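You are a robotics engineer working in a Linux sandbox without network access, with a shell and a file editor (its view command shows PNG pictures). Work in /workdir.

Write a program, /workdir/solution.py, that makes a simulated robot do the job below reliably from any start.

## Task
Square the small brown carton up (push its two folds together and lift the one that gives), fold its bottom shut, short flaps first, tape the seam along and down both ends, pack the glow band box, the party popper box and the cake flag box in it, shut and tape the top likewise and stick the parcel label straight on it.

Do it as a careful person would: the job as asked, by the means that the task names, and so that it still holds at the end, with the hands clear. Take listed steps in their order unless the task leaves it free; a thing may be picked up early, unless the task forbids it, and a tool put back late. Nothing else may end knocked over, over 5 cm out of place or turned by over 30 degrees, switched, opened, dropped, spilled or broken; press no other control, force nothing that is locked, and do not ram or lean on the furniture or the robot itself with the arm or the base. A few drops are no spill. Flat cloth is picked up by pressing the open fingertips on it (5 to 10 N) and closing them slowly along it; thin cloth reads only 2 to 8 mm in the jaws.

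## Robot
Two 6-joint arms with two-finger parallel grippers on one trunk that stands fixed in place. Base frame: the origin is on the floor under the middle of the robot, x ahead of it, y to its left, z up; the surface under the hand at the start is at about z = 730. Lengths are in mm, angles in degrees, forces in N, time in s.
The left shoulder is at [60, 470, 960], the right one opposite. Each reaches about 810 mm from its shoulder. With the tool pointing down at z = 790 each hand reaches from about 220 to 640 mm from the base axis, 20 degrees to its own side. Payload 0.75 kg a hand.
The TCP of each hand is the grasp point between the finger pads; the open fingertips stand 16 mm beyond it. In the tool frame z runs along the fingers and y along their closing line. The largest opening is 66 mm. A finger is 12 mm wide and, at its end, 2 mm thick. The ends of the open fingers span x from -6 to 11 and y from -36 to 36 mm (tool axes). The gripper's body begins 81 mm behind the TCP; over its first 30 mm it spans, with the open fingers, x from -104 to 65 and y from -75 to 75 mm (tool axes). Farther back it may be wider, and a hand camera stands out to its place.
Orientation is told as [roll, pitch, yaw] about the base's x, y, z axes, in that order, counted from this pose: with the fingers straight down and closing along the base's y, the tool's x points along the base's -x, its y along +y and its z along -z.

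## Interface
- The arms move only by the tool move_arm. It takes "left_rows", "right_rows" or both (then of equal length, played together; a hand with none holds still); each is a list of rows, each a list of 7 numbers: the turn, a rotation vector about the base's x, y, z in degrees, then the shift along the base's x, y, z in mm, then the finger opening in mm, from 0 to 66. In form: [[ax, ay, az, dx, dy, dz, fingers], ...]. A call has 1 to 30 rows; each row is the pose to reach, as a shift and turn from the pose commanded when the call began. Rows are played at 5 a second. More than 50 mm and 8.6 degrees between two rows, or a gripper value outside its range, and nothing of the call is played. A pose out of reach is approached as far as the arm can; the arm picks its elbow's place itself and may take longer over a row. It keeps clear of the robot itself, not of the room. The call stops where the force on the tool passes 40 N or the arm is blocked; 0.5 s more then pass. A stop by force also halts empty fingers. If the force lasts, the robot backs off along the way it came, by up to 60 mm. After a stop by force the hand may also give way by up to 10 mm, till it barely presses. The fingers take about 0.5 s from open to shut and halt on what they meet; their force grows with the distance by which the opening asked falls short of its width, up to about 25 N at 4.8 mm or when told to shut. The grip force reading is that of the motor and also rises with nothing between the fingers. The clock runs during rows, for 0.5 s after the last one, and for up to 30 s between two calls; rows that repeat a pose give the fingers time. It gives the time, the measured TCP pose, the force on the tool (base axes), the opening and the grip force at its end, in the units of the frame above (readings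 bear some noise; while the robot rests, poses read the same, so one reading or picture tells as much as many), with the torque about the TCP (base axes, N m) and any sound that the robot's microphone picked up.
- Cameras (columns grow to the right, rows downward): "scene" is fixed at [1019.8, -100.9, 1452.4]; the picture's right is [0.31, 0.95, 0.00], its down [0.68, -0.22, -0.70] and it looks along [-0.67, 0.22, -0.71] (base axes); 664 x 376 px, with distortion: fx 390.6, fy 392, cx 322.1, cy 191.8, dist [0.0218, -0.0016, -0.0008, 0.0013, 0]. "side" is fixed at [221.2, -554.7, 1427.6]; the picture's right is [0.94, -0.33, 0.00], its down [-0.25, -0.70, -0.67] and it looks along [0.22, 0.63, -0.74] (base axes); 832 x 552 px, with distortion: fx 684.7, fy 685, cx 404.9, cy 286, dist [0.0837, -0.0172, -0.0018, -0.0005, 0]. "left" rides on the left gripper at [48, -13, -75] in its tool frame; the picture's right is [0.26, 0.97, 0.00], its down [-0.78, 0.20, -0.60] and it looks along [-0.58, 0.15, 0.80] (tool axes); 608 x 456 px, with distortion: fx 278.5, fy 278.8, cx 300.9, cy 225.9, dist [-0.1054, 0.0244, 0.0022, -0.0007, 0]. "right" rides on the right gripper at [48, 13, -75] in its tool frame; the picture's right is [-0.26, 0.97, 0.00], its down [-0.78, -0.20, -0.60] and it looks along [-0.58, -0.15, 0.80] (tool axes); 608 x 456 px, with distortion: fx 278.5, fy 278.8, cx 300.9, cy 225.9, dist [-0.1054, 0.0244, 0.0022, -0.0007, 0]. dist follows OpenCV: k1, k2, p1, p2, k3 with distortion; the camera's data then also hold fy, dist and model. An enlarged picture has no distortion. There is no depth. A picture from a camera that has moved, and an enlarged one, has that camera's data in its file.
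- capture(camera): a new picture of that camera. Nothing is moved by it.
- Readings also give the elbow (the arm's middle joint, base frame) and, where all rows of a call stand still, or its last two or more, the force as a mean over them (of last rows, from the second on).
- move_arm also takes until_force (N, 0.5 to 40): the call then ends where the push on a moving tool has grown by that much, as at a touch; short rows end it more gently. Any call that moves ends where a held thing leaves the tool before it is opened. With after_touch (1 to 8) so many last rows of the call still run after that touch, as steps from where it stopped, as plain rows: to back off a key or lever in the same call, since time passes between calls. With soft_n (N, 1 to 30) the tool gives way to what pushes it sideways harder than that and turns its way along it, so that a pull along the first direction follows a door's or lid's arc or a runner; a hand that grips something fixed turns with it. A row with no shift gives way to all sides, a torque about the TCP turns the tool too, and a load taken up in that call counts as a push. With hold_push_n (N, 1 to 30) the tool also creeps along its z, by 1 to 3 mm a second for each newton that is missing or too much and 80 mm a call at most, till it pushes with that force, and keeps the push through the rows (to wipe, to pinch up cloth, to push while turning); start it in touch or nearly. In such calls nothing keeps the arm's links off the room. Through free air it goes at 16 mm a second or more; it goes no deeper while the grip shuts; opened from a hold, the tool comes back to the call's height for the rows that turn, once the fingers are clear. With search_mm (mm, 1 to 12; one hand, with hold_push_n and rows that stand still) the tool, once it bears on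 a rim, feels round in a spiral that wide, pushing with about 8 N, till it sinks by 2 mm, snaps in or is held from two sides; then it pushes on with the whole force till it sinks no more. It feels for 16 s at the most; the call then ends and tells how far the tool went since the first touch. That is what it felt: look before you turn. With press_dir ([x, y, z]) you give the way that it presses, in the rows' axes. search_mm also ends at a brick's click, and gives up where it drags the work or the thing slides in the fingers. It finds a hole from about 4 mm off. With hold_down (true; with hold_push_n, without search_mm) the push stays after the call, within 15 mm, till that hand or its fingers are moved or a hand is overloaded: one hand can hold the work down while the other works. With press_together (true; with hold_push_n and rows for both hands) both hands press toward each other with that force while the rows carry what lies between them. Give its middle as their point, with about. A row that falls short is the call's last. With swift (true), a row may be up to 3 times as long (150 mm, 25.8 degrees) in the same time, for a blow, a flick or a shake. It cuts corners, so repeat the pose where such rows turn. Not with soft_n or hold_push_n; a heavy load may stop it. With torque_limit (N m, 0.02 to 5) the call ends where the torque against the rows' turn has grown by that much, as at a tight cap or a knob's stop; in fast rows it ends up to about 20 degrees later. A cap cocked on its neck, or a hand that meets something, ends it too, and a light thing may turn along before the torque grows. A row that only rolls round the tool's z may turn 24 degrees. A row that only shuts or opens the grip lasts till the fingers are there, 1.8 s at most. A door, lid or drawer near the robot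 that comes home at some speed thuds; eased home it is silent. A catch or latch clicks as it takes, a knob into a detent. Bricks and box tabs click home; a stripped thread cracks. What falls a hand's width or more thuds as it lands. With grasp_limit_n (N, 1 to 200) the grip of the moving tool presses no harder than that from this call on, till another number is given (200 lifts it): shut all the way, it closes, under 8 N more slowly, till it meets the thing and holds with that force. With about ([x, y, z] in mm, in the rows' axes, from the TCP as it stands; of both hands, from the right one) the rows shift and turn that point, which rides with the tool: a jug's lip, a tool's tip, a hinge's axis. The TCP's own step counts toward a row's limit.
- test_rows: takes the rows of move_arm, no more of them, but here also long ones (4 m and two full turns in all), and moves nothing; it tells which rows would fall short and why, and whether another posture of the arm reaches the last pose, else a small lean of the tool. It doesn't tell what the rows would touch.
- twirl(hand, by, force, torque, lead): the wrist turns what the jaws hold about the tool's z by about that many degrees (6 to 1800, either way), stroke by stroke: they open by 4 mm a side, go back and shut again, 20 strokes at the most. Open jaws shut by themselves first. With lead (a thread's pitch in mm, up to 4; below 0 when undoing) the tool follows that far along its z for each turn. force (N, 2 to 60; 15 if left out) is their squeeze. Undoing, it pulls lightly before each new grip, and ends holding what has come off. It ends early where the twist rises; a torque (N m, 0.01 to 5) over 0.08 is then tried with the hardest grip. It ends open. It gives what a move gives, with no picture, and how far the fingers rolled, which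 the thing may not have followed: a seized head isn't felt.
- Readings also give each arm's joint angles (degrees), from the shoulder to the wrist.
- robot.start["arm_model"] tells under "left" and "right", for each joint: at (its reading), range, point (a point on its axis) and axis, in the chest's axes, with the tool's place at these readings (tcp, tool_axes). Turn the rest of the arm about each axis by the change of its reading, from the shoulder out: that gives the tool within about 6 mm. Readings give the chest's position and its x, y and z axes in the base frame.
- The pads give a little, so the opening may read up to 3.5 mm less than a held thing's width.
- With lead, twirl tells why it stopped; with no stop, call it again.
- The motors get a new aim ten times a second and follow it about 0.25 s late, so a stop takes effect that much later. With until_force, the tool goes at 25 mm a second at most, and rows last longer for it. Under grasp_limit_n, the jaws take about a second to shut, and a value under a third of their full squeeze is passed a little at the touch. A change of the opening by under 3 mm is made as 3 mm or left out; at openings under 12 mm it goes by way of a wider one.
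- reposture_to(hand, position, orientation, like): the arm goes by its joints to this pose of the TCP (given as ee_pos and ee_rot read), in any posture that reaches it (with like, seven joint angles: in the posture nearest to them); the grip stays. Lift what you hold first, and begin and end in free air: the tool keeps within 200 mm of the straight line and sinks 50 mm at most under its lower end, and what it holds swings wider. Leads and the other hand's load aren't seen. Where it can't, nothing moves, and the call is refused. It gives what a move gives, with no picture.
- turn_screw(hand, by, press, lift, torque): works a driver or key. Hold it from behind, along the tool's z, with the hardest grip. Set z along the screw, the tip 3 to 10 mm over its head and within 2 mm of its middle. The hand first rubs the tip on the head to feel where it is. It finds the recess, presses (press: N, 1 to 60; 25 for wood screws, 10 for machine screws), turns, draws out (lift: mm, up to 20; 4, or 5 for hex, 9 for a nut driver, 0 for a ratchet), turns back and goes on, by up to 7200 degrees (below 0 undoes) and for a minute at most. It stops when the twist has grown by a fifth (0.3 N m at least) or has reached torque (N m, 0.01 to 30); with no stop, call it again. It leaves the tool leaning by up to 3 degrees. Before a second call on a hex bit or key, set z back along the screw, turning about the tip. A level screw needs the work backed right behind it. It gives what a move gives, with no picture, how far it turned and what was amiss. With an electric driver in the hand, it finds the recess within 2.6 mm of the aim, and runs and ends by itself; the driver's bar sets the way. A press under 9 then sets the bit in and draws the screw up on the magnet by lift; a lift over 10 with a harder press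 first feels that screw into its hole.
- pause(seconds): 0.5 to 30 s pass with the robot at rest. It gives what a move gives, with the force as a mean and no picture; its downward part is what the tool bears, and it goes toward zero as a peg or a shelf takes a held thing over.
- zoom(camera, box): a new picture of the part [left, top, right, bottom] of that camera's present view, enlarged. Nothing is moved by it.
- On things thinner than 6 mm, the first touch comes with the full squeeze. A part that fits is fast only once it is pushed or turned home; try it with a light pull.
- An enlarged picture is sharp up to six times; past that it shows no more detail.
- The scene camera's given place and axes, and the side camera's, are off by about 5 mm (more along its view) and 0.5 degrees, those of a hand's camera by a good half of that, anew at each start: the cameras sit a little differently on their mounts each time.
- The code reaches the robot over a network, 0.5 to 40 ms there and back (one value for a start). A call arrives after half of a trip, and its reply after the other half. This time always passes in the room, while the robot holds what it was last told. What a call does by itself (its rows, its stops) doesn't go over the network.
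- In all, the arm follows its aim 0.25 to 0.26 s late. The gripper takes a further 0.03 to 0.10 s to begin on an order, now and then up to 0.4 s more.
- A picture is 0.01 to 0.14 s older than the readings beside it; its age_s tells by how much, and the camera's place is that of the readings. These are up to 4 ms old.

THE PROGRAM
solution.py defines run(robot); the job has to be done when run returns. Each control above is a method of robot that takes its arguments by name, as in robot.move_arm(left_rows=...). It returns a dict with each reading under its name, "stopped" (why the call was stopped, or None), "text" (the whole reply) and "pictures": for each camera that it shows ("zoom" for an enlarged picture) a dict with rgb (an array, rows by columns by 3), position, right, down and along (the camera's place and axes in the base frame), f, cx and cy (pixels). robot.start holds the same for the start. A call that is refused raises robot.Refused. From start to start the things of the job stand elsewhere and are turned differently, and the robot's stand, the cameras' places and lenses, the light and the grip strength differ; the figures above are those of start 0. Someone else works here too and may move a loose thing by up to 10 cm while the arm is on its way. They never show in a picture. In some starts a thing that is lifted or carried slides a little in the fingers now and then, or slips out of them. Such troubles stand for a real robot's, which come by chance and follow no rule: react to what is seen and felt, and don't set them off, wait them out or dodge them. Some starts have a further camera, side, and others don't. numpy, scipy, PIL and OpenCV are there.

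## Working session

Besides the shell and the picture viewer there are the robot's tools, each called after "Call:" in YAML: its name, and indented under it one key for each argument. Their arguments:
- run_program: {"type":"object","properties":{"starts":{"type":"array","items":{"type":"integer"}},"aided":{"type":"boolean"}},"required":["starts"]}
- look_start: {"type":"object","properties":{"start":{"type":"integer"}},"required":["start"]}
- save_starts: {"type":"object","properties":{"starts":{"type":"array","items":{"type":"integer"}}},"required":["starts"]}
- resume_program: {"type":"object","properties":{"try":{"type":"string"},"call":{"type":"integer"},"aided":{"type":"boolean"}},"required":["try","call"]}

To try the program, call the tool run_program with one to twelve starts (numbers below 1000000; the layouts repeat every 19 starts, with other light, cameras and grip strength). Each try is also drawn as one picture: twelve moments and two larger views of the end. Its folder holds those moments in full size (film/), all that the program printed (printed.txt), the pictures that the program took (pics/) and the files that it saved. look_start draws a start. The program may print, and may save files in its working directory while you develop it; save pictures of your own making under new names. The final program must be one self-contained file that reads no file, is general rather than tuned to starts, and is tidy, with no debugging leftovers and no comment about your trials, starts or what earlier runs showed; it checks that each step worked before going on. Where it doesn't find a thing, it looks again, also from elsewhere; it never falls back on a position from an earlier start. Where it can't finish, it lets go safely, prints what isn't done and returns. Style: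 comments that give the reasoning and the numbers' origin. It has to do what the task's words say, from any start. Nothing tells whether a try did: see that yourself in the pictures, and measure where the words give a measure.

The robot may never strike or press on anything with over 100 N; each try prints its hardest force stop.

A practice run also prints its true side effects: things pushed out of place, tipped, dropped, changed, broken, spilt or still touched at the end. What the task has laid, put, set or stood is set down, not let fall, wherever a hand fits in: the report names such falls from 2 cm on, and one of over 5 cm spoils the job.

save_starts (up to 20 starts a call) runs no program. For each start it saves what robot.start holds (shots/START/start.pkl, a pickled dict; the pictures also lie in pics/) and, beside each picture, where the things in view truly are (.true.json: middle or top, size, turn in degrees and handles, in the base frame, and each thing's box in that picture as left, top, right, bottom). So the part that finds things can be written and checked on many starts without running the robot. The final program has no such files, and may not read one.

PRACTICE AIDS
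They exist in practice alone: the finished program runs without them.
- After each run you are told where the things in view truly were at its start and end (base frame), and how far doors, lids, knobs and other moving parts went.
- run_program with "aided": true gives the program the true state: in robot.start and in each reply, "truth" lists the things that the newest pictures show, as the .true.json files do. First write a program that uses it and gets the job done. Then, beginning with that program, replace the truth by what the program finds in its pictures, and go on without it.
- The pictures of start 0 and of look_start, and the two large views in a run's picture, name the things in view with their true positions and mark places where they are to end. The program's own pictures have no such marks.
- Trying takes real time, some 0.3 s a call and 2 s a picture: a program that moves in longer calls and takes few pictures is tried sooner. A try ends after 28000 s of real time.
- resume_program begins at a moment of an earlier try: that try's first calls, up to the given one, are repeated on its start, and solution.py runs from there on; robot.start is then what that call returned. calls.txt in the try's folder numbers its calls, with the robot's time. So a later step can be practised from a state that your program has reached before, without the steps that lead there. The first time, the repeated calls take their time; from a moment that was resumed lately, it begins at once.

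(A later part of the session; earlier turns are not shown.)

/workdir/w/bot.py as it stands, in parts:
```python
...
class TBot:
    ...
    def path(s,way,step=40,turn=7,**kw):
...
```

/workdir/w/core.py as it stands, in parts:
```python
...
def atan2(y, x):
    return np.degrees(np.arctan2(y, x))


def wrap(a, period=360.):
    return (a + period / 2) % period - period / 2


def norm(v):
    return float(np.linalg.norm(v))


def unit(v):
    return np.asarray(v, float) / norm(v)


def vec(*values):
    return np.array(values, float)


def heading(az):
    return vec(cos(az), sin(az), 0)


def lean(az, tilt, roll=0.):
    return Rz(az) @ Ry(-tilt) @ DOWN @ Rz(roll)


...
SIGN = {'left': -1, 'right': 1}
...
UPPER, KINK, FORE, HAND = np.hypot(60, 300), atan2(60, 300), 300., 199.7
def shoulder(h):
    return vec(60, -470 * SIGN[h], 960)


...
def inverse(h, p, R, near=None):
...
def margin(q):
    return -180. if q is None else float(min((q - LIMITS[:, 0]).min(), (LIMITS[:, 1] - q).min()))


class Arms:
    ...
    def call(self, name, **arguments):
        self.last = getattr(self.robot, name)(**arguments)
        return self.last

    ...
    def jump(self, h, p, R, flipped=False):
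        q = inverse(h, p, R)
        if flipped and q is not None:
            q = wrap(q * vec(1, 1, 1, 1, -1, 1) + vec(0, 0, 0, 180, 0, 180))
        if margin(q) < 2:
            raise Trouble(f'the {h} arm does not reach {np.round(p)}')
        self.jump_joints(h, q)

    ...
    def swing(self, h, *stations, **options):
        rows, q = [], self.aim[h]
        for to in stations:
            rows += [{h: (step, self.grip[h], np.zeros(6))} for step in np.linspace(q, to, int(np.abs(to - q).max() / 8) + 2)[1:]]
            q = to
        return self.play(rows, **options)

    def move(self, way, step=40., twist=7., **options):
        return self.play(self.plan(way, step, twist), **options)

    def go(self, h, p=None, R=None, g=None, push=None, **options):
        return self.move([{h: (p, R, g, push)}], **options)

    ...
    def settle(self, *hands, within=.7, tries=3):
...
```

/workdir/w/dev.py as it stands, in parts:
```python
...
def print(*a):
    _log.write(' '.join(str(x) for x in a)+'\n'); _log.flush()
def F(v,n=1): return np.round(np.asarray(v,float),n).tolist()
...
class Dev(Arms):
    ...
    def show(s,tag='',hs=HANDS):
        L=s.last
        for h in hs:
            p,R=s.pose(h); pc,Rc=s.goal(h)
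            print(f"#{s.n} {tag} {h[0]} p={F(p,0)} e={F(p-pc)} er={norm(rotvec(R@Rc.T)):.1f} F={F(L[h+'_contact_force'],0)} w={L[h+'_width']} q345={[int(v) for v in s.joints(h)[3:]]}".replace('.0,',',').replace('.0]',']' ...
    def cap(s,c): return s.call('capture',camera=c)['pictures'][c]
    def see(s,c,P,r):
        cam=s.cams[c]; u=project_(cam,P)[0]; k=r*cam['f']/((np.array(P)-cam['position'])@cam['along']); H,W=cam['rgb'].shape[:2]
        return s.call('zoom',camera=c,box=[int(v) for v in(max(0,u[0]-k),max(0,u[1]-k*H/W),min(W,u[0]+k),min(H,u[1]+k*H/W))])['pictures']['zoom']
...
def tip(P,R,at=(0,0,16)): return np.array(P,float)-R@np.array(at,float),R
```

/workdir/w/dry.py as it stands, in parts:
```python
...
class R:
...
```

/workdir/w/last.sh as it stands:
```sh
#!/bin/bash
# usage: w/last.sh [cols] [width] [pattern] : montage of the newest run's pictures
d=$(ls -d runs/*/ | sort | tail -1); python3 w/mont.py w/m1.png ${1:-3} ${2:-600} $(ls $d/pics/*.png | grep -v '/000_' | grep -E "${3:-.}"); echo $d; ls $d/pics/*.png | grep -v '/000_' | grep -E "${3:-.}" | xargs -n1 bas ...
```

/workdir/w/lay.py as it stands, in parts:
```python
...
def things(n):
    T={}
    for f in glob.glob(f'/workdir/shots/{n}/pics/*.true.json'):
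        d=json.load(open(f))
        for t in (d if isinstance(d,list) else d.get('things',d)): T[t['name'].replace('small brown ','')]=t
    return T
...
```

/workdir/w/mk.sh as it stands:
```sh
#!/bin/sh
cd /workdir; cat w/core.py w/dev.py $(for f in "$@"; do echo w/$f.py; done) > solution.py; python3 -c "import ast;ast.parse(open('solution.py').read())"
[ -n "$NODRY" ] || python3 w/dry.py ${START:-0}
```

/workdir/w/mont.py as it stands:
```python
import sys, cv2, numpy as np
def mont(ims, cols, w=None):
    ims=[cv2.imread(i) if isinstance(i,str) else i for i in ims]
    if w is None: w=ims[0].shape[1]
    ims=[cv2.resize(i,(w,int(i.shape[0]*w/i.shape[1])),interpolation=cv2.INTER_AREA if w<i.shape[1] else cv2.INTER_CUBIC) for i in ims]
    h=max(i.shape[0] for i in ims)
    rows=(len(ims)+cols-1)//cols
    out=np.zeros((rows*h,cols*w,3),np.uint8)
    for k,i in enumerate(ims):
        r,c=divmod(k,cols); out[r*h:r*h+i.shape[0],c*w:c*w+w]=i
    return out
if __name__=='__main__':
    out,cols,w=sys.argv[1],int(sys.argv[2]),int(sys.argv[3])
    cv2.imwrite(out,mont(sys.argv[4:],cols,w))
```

View /workdir/w/m1.png

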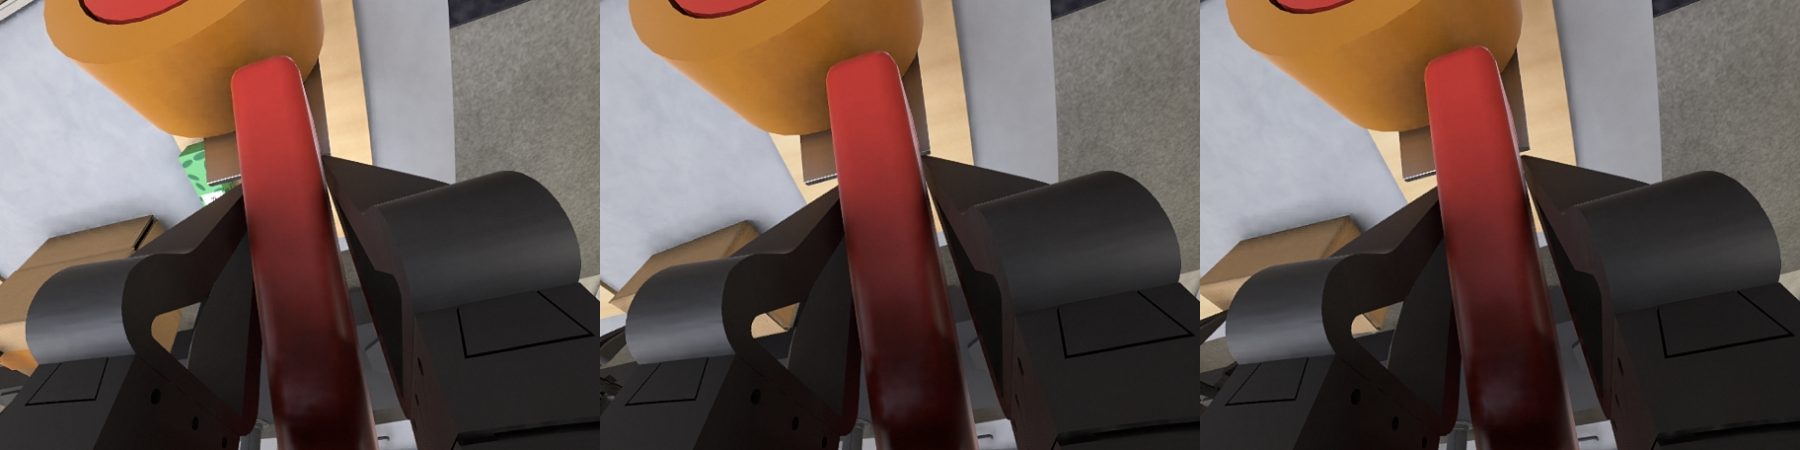

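```bash
cd /workdir
cat > w/e41.py <<'E'
def aimcam(h,at,P,up):
    """tool pose that puts the hand camera at `at` looking to P"""
    s=SIGN[h]; al=unit(vec(-.58,-.15*s,.8)); dn=vec(-.78,-.2*s,-.6); dn=unit(dn-al*(al@dn)); C=np.column_stack([np.cross(dn,al),dn,al])
    a=unit(P-at); d=unit(-up+a*(a@up)); R=np.column_stack([np.cross(d,a),d,a])@C.T
    return at-R@vec(48,13*s,-75),R
def run(robot):
    b=Dev(robot,resume=('071_start0',519)); c=vec(355,6,782); az=82; u=heading(az)
    b.see('scene',vec(550,355,800),110); b.see('side',vec(550,355,800),110)
    b.go('right',vec(400,-380,960)); b.jump('right',vec(330,-230,850),lean(82,50)); b.cap('right'); b.go('right',vec(400,-400,950)); b.see('side',c-113*u,90)
    b.go('left',vec(380,250,960)); b.jump('left',vec(440,360,850),lean(-3,60)); b.cap('left'); b.go('left',vec(440,360,830),lean(-3,80)); b.cap('left')
    print(b.tr['parcel label'],b.tr['label feeder'])
E
w/mk.sh gl tp e41
```

```text
    return self.move([{h: (p, R, g, push)}], **options)
           ~~~~~~~~~^^^^^^^^^^^^^^^^^^^^^^^^^^^^^^^^^^^
  File "solution.py", line 262, in move
    return self.play(self.plan(way, step, twist), **options)
                     ~~~~~~~~~^^^^^^^^^^^^^^^^^^
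  File "solution.py", line 215, in plan
    raise Trouble(f'the {h} arm does not reach {np.round(p)} {q[h]}')
Trouble: the left arm does not reach [440. 360. 843.] [  27.01988791   21.45519827  147.8968145  -153.54333871   57.0279058
  174.85635155]
```

```bash
cd /workdir && sed -i "s/b.jump('left',vec(440,360,850),lean(-3,60)); b.cap('left'); b.go('left',vec(440,360,830),lean(-3,80)); b.cap('left')/b.jump('left',vec(440,360,860),lean(-3,65,90),flipped=True); b.cap('left'); b.go('left',vec(465,360,822),lean(-3,72,90)); b.cap('left'); b.cap('side')/" w/e41.py && w/mk.sh gl tp e41
```

```text
dry ok 13
```

Call:
resume_program:
  try: "071_start0"
  call: 519
  aided: true

```text
start 0: the program ran to its end; ended at 860 s after 13 calls; force stops 0; side effects: none; picture: runs/072_start0/film.png
truly, at the start (base frame, mm): small brown carton middle [415.0, 80.0, 732.0], turned -111.0 degrees; glow band box middle [407.0, -246.0, 757.0], turned -5.0 degrees; small brown carton inside top [373.0, 96.0, 808.0], turned -111.0 degrees; party popper box middle [438.0, 362.0, 760.0], turned -93.0 degrees; cake flag box middle [353.0, 366.0, 755.0], turned -93.0 degrees; parcel label middle [553.0, 355.0, 814.0], turned -93.0 degrees; small brown carton back wall middle [361.0, -60.0, 741.0], turned to 178.0 degrees (shut 90.0, open 0.0); small brown carton right wall middle [348.0, -93.0, 734.0], turned to 2.0 degrees (shut 90.0, open 0.0); small brown carton back bottom flap middle [278.0, -28.0, 741.0], turned to 0.0 degrees (shut 90.0, open 0.0); small brown carton back top flap middle [444.0, -92.0, 741.0], turned to 0.0 degrees (shut 90.0, open 0.0); small brown carton right bottom flap middle [269.0, -62.0, 734.0], turned to -0.0 degrees (shut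 90.0, open 0.0); small brown carton right top flap middle [427.0, -124.0, 734.0], turned to -0.0 degrees (shut 90.0, open 0.0); order board middle [478.0, 360.0, 734.0], turned -93.0 degrees; label feeder middle [579.0, 354.0, 776.0], turned -93.0 degrees; yellow birthday t-shirt middle [400.0, 619.0, 758.0], its own corners (two of the hem, then the upper outer ends) [[337.0, 637.0, 732.0], [366.0, 550.0, 732.0], [396.0, 523.0, 731.0], [356.0, 701.0, 731.0]], the middle of its top edge [500.0, 598.0, 732.0], 20% lying open; small brown carton front bottom flap middle [332.0, 112.0, 732.0], turned to 0.0 degrees (shut 90.0, open 0.0)
truly, at the end (base frame, mm): small brown carton middle [431.0, -5.0, 782.0], turned -98.0 degrees; glow band box middle [300.0, 16.0, 755.0], turned -99.0 degrees; parcel label middle [553.0, 355.0, 814.0], turned -93.0 degrees; order board middle [478.0, 360.0, 734.0], turned -93.0 degrees; label feeder middle [579.0, 354.0, 776.0], turned -93.0 degrees; red tape gun middle [459.0, -367.0, 768.0], turned -6.0 degrees; tape gun board middle [459.0, -340.0, 734.0], turned -95.0 degrees; small brown carton left wall middle [371.0, 114.0, 782.0], turned to 87.5 degrees (shut 90.0, open 0.0); yellow birthday t-shirt middle [400.0, 619.0, 758.0], its own corners (two of the hem, then the upper outer ends) [[337.0, 637.0, 732.0], [366.0, 550.0, 732.0], [396.0, 523.0, 731.0], [356.0, 701.0, 731.0]], the middle of its top edge [500.0, 598.0, 732.0], 20% lying open; small brown carton left top flap middle [367.0, 76.0, 829.0], turned to 90.0 degrees (shut 90.0, open 0.0); small brown carton right wall middle [338.0, -107.0, 782.0], turned to 87.5 degrees (shut 90.0, open 0.0); small brown carton right top flap middle [342.0, -69.0, 829.0], turned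 to 90.0 degrees (shut 90.0, open 0.0); small brown carton front top flap middle [393.0, 1.0, 833.0], turned to 90.3 degrees (shut 90.0, open 0.0); small brown carton front bottom flap middle [393.0, 1.0, 732.0], turned to 90.0 degrees (shut 90.0, open 0.0); small brown carton back top flap middle [316.0, 6.0, 833.0], turned to 90.3 degrees (shut 90.0, open 0.0); small brown carton back bottom flap middle [316.0, 6.0, 732.0], turned to 90.0 degrees (shut 90.0, open 0.0)
truly, parts that move: small brown carton back wall turns from 90 (shut) to 0 (open) degrees: 178 at the start, 92.5 to 178 on the way, 92.5 at the end; small brown carton right wall turns from 90 (shut) to 0 (open) degrees: 2 at the start, 2 to 87.5 on the way, 87.5 at the end; small brown carton back bottom flap turns from 90 (shut) to 0 (open) degrees: 0 at the start, 0 to 90 on the way, 90 at the end; small brown carton back top flap turns from 90 (shut) to 0 (open) degrees: 0 at the start, 0 to 90.3 on the way, 90.3 at the end; small brown carton right bottom flap turns from 90 (shut) to 0 (open) degrees: -0 at the start, -0 to -0 on the way, -0 at the end; small brown carton right top flap turns from 90 (shut) to 0 (open) degrees: -0 at the start, -0 to 90 on the way, 90 at the end; small brown carton front bottom flap turns from 90 (shut) to 0 (open) degrees: 0 at the start, 0 to 90 on the way, 90 at the end; small brown carton front top flap turns from 90 (shut) to 0 (open) degrees: 89.6 at the start, 78.1 to 90.3 on the way, 90.3 at the end
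```

```bash
cd /workdir; cat runs/072_start0/log.txt | cut -c1-400; w/last.sh 3 600
```

```text
{'name': 'parcel label', 'centre': [553.0, 355.0, 814.0], 'size': [76.0, 114.0, 0.0], 'yaw': -93.0, 'tilt': 0, 'foot_top_z': [813.0, 815.0]} {'name': 'label feeder', 'centre': [579.0, 354.0, 776.0], 'size': [120.0, 118.0, 75.0], 'yaw': -93.0, 'tilt': 0, 'foot_top_z': [739.0, 814.0]}
runs/072_start0/
594_zoom.png 595_zoom.png 596_zoom.png 599_right.png 601_zoom.png 604_left.png 606_left.png 607_side.png 
```

View /workdir/w/m1.png

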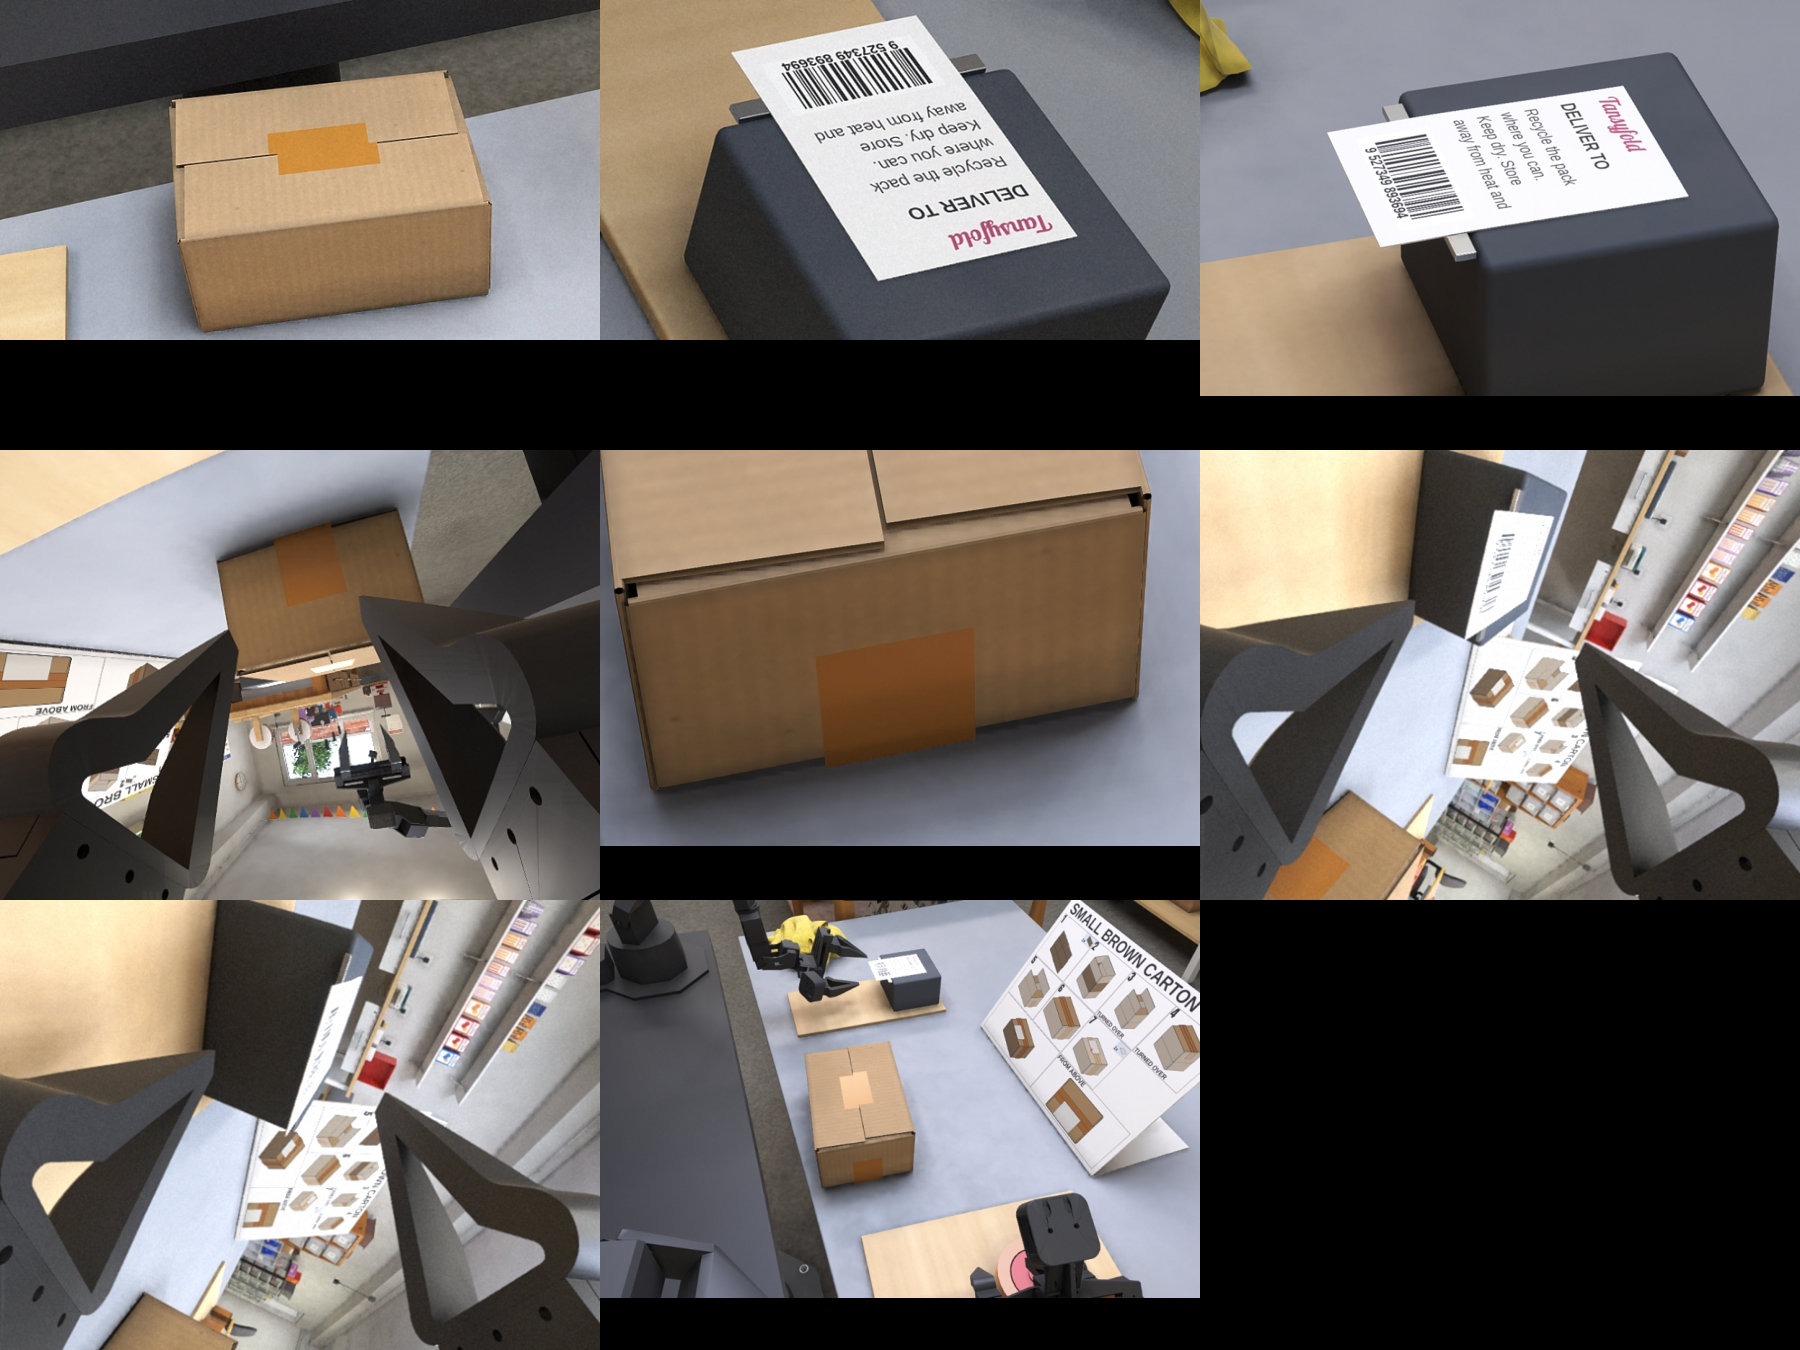

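```bash
cd /workdir
cat w/lay.py; cat > /tmp/l.py <<'E'
import sys; sys.path.insert(0,'/workdir/w'); import lay
exec(open('/workdir/w/core.py').read())
def best(h,p,R):
    q=inverse(h,p,R)
    if q is None: return None
    o=[q,wrap(q*vec(1,1,1,1,-1,1)+vec(0,0,0,180,0,180))]
    return max(o,key=margin)
for n in range(19):
    t=lay.things(n); L=t['parcel label']; Fd=t['label feeder']; d=unit((vec(*L['centre'])-Fd['centre'])*[1,1,0]); az=atan2(d[1],d[0]); E=vec(*L['centre'])+57*d
    out=[]
    for rel in(-90,-60,-45,-30,0,30,45,60,90):
        ok=''
        for roll in(90,-90):
            R=lean(az+180+rel,72,roll); p=E+heading(az-90)*(-30*np.sign(rel)); q=best('left',p,R)
            dist=norm(p-HAND*R[:,2]-shoulder('left'))
            ok+='Y' if margin(q)>5 and dist<575 and abs(q[4])>15 else '.'
        out.append(ok)
    ts=[k for k in t if 'shirt' in k or k not in('parcel label','label feeder','order board','tape gun board','red tape gun') and 'carton' not in k and 'box' not in k]
    print(n,np.round(E[:2]),round(az),' '.join(out),[(k,t[k]['centre'][:2],t[k]['foot_top_z'][1] if 'foot_top_z' in t[k] else None) for k in ts])
E
python3 /tmp/l.py
```

```text
import json,glob,numpy as np,cv2
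def things(n):
    T={}
    for f in glob.glob(f'/workdir/shots/{n}/pics/*.true.json'):
        d=json.load(open(f))
        for t in (d if isinstance(d,list) else d.get('things',d)): T[t['name'].replace('small brown ','')]=t
    return T
def rect(t,size=None,off=(0,0)):
    a=np.radians(t['yaw']); R=np.array([[np.cos(a),-np.sin(a)],[np.sin(a),np.cos(a)]]); s=np.array(size or t['size'][:2])/2
    return np.array([t['centre'][:2]+R@(s*k+off) for k in([1,1],[1,-1],[-1,-1],[-1,1])])
if __name__=='__main__':
    im=np.full((650,1300,3),255,np.uint8); P=lambda p:np.int32(np.c_[650-p[:,1],750-p[:,0]])
    for x in range(100,800,100): cv2.line(im,(0,750-x),(1300,750-x),(220,220,220)); cv2.putText(im,str(x),(0,750-x),0,.4,(0,0,0))
    for y in range(-600,700,100): cv2.line(im,(650-y,0),(650-y,650),(220,220,220)); cv2.putText(im,str(y),(650-y,12),0,.4,(0,0,0))
    col={'carton':(60,120,180),'glow band box':(0,160,0),'party popper box':(200,0,0),'cake flag box':(200,100,255),'label feeder':(0,0,0),'order board':(160,160,160),'tape gun board':(160,160,160),'red tape gun':(0,0,255)}
    names=set()
    for n in range(19):
        T=things(n); names|=set(T)
        for k,c in col.items():
            if k in T: cv2.polylines(im,[P(rect(T[k],(370,245),(75,0)) if k=='carton' else rect(T[k]))],True,c)
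    cv2.imwrite('/workdir/w/m1.png',im); print([n for n in names if 'carton' not in n])
0 [496. 357.] 178 YY YY YY YY YY YY YY YY YY [('yellow birthday t-shirt', [400.0, 619.0], None)]
1 [479. 359.] 180 YY YY YY YY YY YY YY YY YY [('yellow birthday t-shirt', [400.0, 619.0], None)]
2 [448. 375.] 178 YY YY YY YY YY YY YY YY YY []
3 [451. 344.] 171 YY YY YY YY YY YY YY YY YY []
4 [379. 359.] 164 YY YY YY YY YY YY YY YY YY []
5 [390. 335.] -2 YY .. .. .. .. YY YY YY YY []
6 [416. 324.] 0 YY .. .. .. .. YY YY YY YY []Traceback (most recent call last):
  File "/tmp/l.py", line 9, in <module>
    t=lay.things(n); L=t['parcel label']; Fd=t['label feeder']; d=unit((vec(*L['centre'])-Fd['centre'])*[1,1,0]); az=atan2(d[1],d[0]); E=vec(*L['centre'])+57*d
                                             ~^^^^^^^^^^^^^^^^
KeyError: 'label feeder'
```

```bash
cd /workdir && sed -i "s/    t=lay.things(n); L=t\['parcel label'\]; Fd=t\['label feeder'\];/    t=lay.things(n); L=t['parcel label']; Fd=t.get('label feeder') or dict(centre=vec(*L['centre'])+26*heading(L['yaw']+90));/; s/,\[(k,t\[k\].*\])$/,L['yaw'],t['order board']['centre'][:2],t['party popper box']['centre'][:2],t['party popper box']['yaw'],t['cake flag box']['centre'][:2],t['cake flag box']['yaw'],len(ts))/" /tmp/l.py && python3 /tmp/l.py; python3 w/mont.py w/m1.png 4 450 shots/{1,2,3,4,5,6,8,9,12,15,16,18}/pics/000_scene.png
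```

```text
0 [496. 357.] 178 YY YY YY YY YY YY YY YY YY -93.0 [478.0, 360.0] [438.0, 362.0] -93.0 [353.0, 366.0] -93.0 1
1 [479. 359.] 180 YY YY YY YY YY YY YY YY YY -88.0 [461.0, 356.0] [421.0, 354.0] -88.0 [336.0, 351.0] -88.0 1
2 [448. 375.] 178 YY YY YY YY YY YY YY YY YY -92.0 [430.0, 375.0] [390.0, 376.0] -92.0 [305.0, 378.0] -92.0 0
3 [451. 344.] 171 YY YY YY YY YY YY YY YY YY -99.0 [433.0, 346.0] [394.0, 352.0] -99.0 [310.0, 365.0] -99.0 0
4 [379. 359.] 164 YY YY YY YY YY YY YY YY YY -105.0 [361.0, 364.0] [323.0, 374.0] -105.0 [241.0, 397.0] -105.0 0
5 [390. 335.] -2 YY .. .. .. .. YY YY YY YY 88.0 [408.0, 335.0] [448.0, 334.0] 88.0 [533.0, 331.0] 88.0 0
6 [416. 324.] 0 YY .. .. .. .. YY YY YY YY 90.0 [434.0, 324.0] [474.0, 324.0] 90.0 [559.0, 325.0] 90.0 0
7 [418. 335.] 180 YY YY YY YY YY YY YY YY YY -90.0 [400.0, 335.0] [360.0, 335.0] -90.0 [275.0, 335.0] -90.0 0
8 [418. 335.] 180 YY YY YY YY YY YY YY YY YY -90.0 [400.0, 335.0] [360.0, 335.0] -90.0 [275.0, 335.0] -90.0 1
9 [413. 366.] -9 YY YY .. .. .. .. YY YY YY 80.0 [430.0, 362.0] [470.0, 355.0] 80.0 [554.0, 340.0] 80.0 0Traceback (most recent call last):
  File "/tmp/l.py", line 19, in <module>
    print(n,np.round(E[:2]),round(az),' '.join(out),L['yaw'],t['order board']['centre'][:2],t['party popper box']['centre'][:2],t['party popper box']['yaw'],t['cake flag box']['centre'][:2],t['cake flag box']['yaw'],len(ts))
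                                                             ~^^^^^^^^^^^^^^^
KeyError: 'order board'
```

View /workdir/w/m1.png

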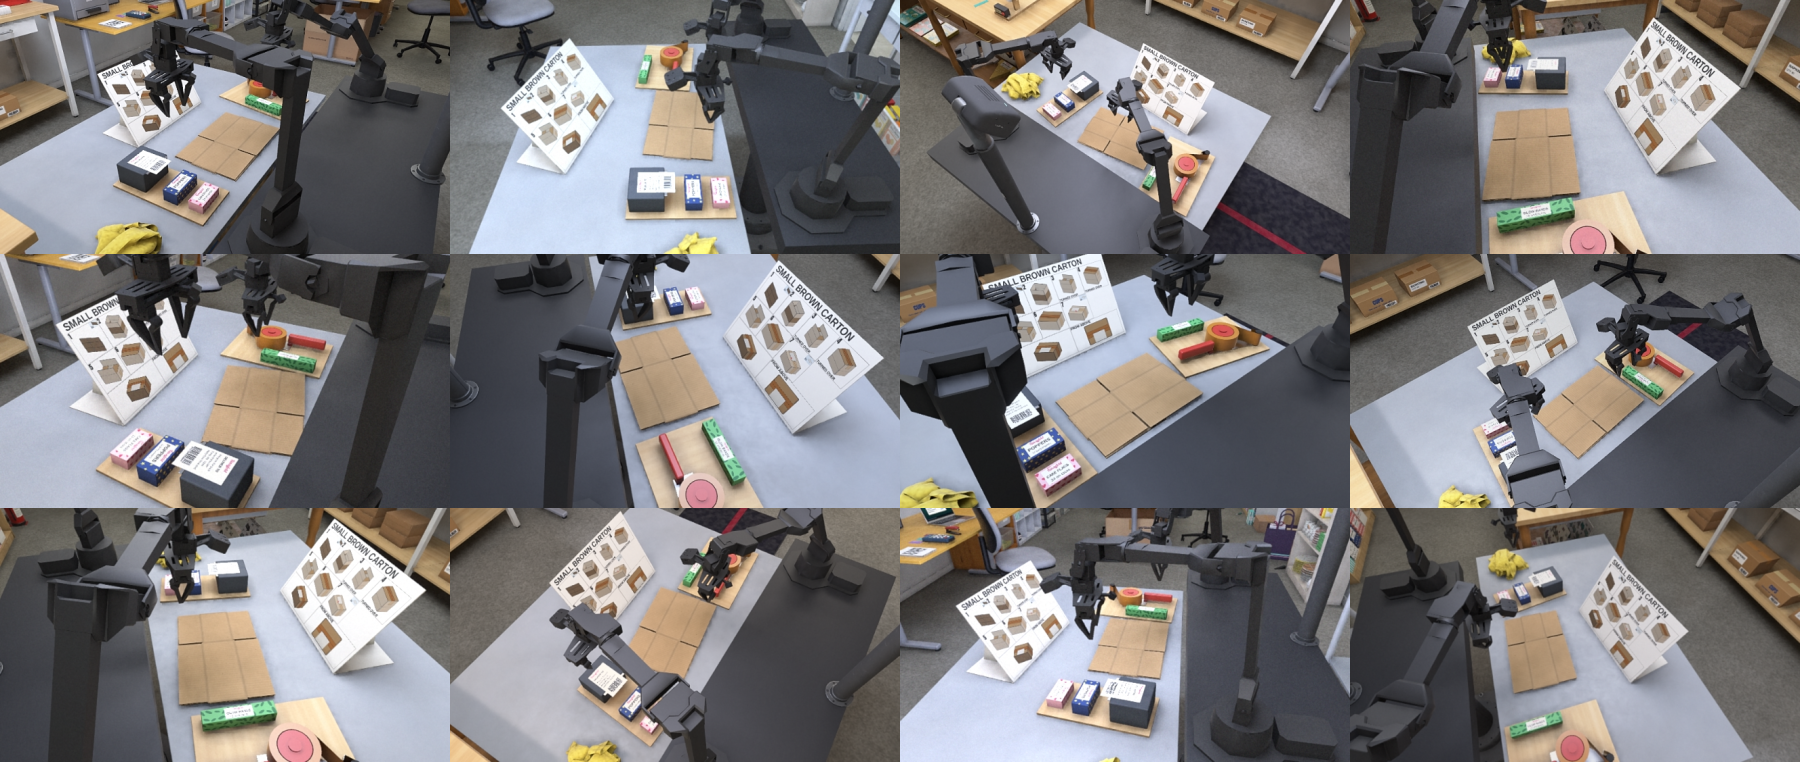

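```bash
cd /workdir && cat > w/e42.py <<'E'
def run(robot):
    b=Dev(robot,resume=('072_start0',532)); h='left'; a=-3; d=heading(a); E=vec(553,355,814)-57*d; R=lean(a,75,90)
    def st(t,P=E+30*d): b.see('side',P,150); L=b.tr['parcel label']; print(t,L['centre'],L['yaw'],L['tilt'],L['foot_top_z'],L['size']); b.show(t,[h])
    at=lambda s,z=0,g=None:{h:(*tip(E+s*d+z*Z,R),g)}
    b.move([at(-15,0,30)],step=10); b.settle(h); b.move([at(14,-1)],step=6); st('at'); b.cap(h)
    b.move([at(14,-1,0)]); b.move([at(14,-1,0)]); st('pinch')
    for s,z in((4,4),(-20,10),(-60,20),(-110,40)): b.move([at(s,z)],step=5); st(s,E+(s+30)*d)
    b.cap(h); b.move([at(-110,90)],step=15); st('up',E-50*d+60*Z); b.see('scene',E-50*d+60*Z,130)
E
w/mk.sh gl tp e42
```

```text
dry ok 19
```

Call:
resume_program:
  try: "072_start0"
  call: 532
  aided: true

```text
start 0: the program ran to its end; ended at 879 s after 22 calls; force stops 0; side effects: ship label is still touched; picture: runs/073_start0/film.png
truly, at the start (base frame, mm): small brown carton middle [415.0, 80.0, 732.0], turned -111.0 degrees; glow band box middle [407.0, -246.0, 757.0], turned -5.0 degrees; small brown carton inside top [373.0, 96.0, 808.0], turned -111.0 degrees; party popper box middle [438.0, 362.0, 760.0], turned -93.0 degrees; cake flag box middle [353.0, 366.0, 755.0], turned -93.0 degrees; parcel label middle [553.0, 355.0, 814.0], turned -93.0 degrees; small brown carton back wall middle [361.0, -60.0, 741.0], turned to 178.0 degrees (shut 90.0, open 0.0); small brown carton right wall middle [348.0, -93.0, 734.0], turned to 2.0 degrees (shut 90.0, open 0.0); small brown carton back bottom flap middle [278.0, -28.0, 741.0], turned to 0.0 degrees (shut 90.0, open 0.0); small brown carton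 back top flap middle [444.0, -92.0, 741.0], turned to 0.0 degrees (shut 90.0, open 0.0); small brown carton right bottom flap middle [269.0, -62.0, 734.0], turned to -0.0 degrees (shut 90.0, open 0.0); small brown carton right top flap middle [427.0, -124.0, 734.0], turned to -0.0 degrees (shut 90.0, open 0.0); order board middle [478.0, 360.0, 734.0], turned -93.0 degrees; label feeder middle [579.0, 354.0, 776.0], turned -93.0 degrees; yellow birthday t-shirt middle [400.0, 619.0, 758.0], its own corners (two of the hem, then the upper outer ends) [[337.0, 637.0, 732.0], [366.0, 550.0, 732.0], [396.0, 523.0, 731.0], [356.0, 701.0, 731.0]], the middle of its top edge [500.0, 598.0, 732.0], 20% lying open; small brown carton front bottom flap middle [332.0, 112.0, 732.0], turned to 0.0 degrees (shut 90.0, open 0.0)
truly, at the end (base frame, mm): small brown carton middle [431.0, -5.0, 782.0], turned -98.0 degrees; parcel label middle [420.0, 364.0, 879.0], turned -93.0 degrees; red tape gun middle [459.0, -367.0, 768.0], turned -6.0 degrees; order board middle [478.0, 359.0, 734.0], turned -93.0 degrees; tape gun board middle [459.0, -340.0, 734.0], turned -95.0 degrees; label feeder middle [579.0, 354.0, 776.0], turned -93.0 degrees; small brown carton left wall middle [371.0, 114.0, 782.0], turned to 87.5 degrees (shut 90.0, open 0.0); yellow birthday t-shirt middle [400.0, 619.0, 758.0], its own corners (two of the hem, then the upper outer ends) [[337.0, 637.0, 732.0], [366.0, 550.0, 732.0], [396.0, 523.0, 731.0], [356.0, 701.0, 731.0]], the middle of its top edge [500.0, 598.0, 732.0], 20% lying open; small brown carton left top flap middle [367.0, 76.0, 829.0], turned to 90.0 degrees (shut 90.0, open 0.0); small brown carton right wall middle [338.0, -107.0,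 782.0], turned to 87.5 degrees (shut 90.0, open 0.0); small brown carton right top flap middle [342.0, -69.0, 829.0], turned to 90.0 degrees (shut 90.0, open 0.0); small brown carton back top flap middle [316.0, 6.0, 833.0], turned to 90.3 degrees (shut 90.0, open 0.0); small brown carton front top flap middle [393.0, 1.0, 833.0], turned to 90.3 degrees (shut 90.0, open 0.0); small brown carton back wall middle [278.0, 11.0, 782.0], turned to 92.5 degrees (shut 90.0, open 0.0); small brown carton back bottom flap middle [316.0, 6.0, 732.0], turned to 90.0 degrees (shut 90.0, open 0.0)
truly, parts that move: small brown carton back wall turns from 90 (shut) to 0 (open) degrees: 178 at the start, 92.5 to 178 on the way, 92.5 at the end; small brown carton right wall turns from 90 (shut) to 0 (open) degrees: 2 at the start, 2 to 87.5 on the way, 87.5 at the end; small brown carton back bottom flap turns from 90 (shut) to 0 (open) degrees: 0 at the start, 0 to 90 on the way, 90 at the end; small brown carton back top flap turns from 90 (shut) to 0 (open) degrees: 0 at the start, 0 to 90.3 on the way, 90.3 at the end; small brown carton right bottom flap turns from 90 (shut) to 0 (open) degrees: -0 at the start, -0 to -0 on the way, -0 at the end; small brown carton right top flap turns from 90 (shut) to 0 (open) degrees: -0 at the start, -0 to 90 on the way, 90 at the end; small brown carton front bottom flap turns from 90 (shut) to 0 (open) degrees: 0 at the start, 0 to 0 on the way, 0 at the end; small brown carton left top flap turns from 90 (shut) to 0 (open) degrees: 90 at the start, 90 to 90 on the way, 90 at the end
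```

```bash
cd /workdir; cat runs/073_start0/log.txt | cut -c1-200; w/last.sh 4 450 'zoom|left'
```

```text
at [553.0, 355.0, 814.0] -93.0 0 [813.0, 815.0] [76.0, 114.0, 0.0]
#538 at l p=[495,359,817] e=[0.1,1.1,-0.1] er=0.3 F=[-4,1,5] w=30.0 q345=[20,-68,-92]
pinch [553.0, 355.0, 814.0] -93.0 0 [814.0, 815.0] [76.0, 114.0, 0.0]
#542 pinch l p=[496,359,818] e=[1.2,1.1,0.7] er=0.3 F=[-9,2,5] w=2.2 q345=[20,-68,-92]
4 [542.0, 357.0, 823.0] -93.0 15 [814.0, 831.0] [76.0, 114.0, 0.0]
#544 4 l p=[486,361,826] e=[0.9,2,3.8] er=0.6 F=[6,-2,-4] w=0.2 q345=[21,-69,-92]
-20 [517.0, 359.0, 819.0] -93.0 1 [814.0, 825.0] [76.0, 114.0, 0.0]
#546 -20 l p=[459,363,827] e=[-1.8,3.2,-1.1] er=0.5 F=[7,-1,-9] w=0.0 q345=[22,-71,-91]
-60 [475.0, 360.0, 825.0] -93.0 11 [814.0, 835.0] [76.0, 114.0, 0.0]
#548 -60 l p=[418,364,837] e=[-2.5,1.9,-0.7] er=0.6 F=[4,-0,-9] w=0.0 q345=[27,-76,-89]
-110 [421.0, 363.0, 829.0] -93.0 31 [803.0, 855.0] [76.0, 114.0, 0.0]
#550 -110 l p=[369,367,857] e=[-1.9,2.3,-1.4] er=0.6 F=[4,-1,-10] w=0.0 q345=[35,-79,-86]
up [420.0, 364.0, 879.0] -93.0 31 [853.0, 905.0] [76.0, 114.0, 0.0]
#553 up l p=[368,367,907] e=[-2.9,2.9,-1.4] er=0.6 F=[4,-2,-10] w=0.0 q345=[39,-65,-97]
runs/073_start0/
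615_zoom.png 616_left.png 619_zoom.png 621_zoom.png 623_zoom.png 625_zoom.png 627_zoom.png 628_left.png 630_zoom.png 631_zoom.png 
```

View /workdir/w/m1.png

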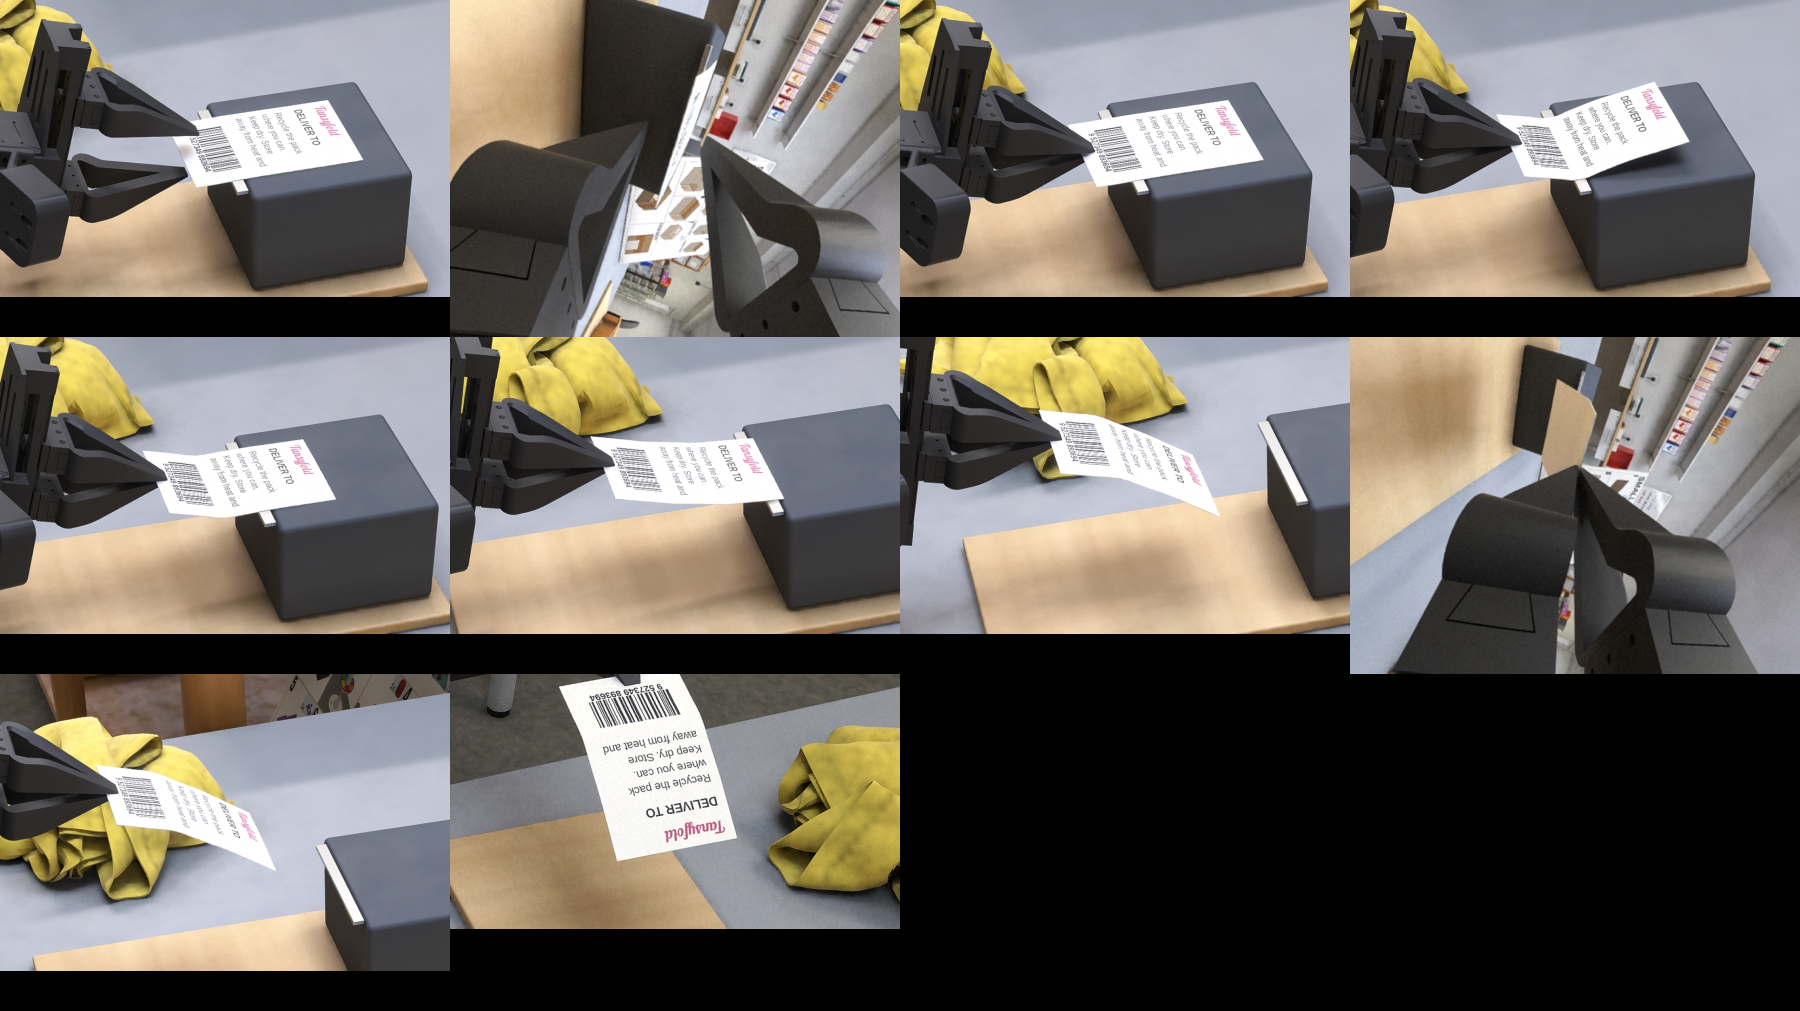

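```bash
cd /workdir
cat > w/e43.py <<'E'
def run(robot):
    b=Dev(robot,resume=('073_start0',554)); h='left'; c=vec(355,4,782); az=82; u=heading(az); v=heading(az-90); R=lean(az+180,72,90); T=c+52.5*Z+25*v
    def st(t,cam='scene'): b.see(cam,T+20*u,150); L=b.tr['parcel label']; print(t,F([(L['centre']-c)@u,(L['centre']-c)@v,L['centre'][2]]),L['yaw'],L['tilt'],L['foot_top_z']); b.show(t,[h])
    b.call('zoom',camera='side',box=[600,170,800,360])
    at=lambda s,z=0,g=None:{h:(*tip(T+s*u+z*Z,R),g)}
    b.swing(h,inverse(h,*at(32,90)[h][:2],b.aim[h])); st('over')
    b.move([at(30,60)],step=10); b.settle(h); st(60)
    for s,z in((30,45),(35,35),(40,22),(42,10),(43,4)): b.move([at(s,z)],step=4); st(z)
    pr=lambda s,z,f=0:{'right':(*tip(T+s*u+z*Z,lean(az,10),(5,0,16)),0,-f*Z)}
    b.jump('right',*pr(-40,80)['right'][:2]); b.move([pr(-40,12),pr(-40,0,3),pr(-40,0,8)],step=6); st('press'); b.move([pr(-40,10),pr(-5,10),pr(-5,0,3),pr(-5,0,8)],step=6); st('press2')
    b.move([at(43,8,10)]); st('open'); b.move([at(55,8)],step=4); st('out'); b.move([at(75,8)],step=4); st('out'); b.move([at(130,50)],step=15)
    b.move([pr(-5,15),pr(40,15),pr(40,0,3),pr(40,0,8)],step=6); b.move([pr(40,30),pr(-150,100)]); st('end'); st('end','side')
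E
w/mk.sh gl tp e43
```

```text
  call 582 right: |q4| 65 margin 16 dist 585 [ 56.  54.  43.   5.  73. -27.]
  call 583 right: |q4| 65 margin 16 dist 588 [ 45.  13.  94.   7.  65. -40.]
dry ok 31
```

```bash
cd /workdir && sed -i 's/lean(az,10),(5,0,16)/lean(az,20),(7,0,16)/' w/e43.py && w/mk.sh gl tp e43
```

```text
dry ok 31
```

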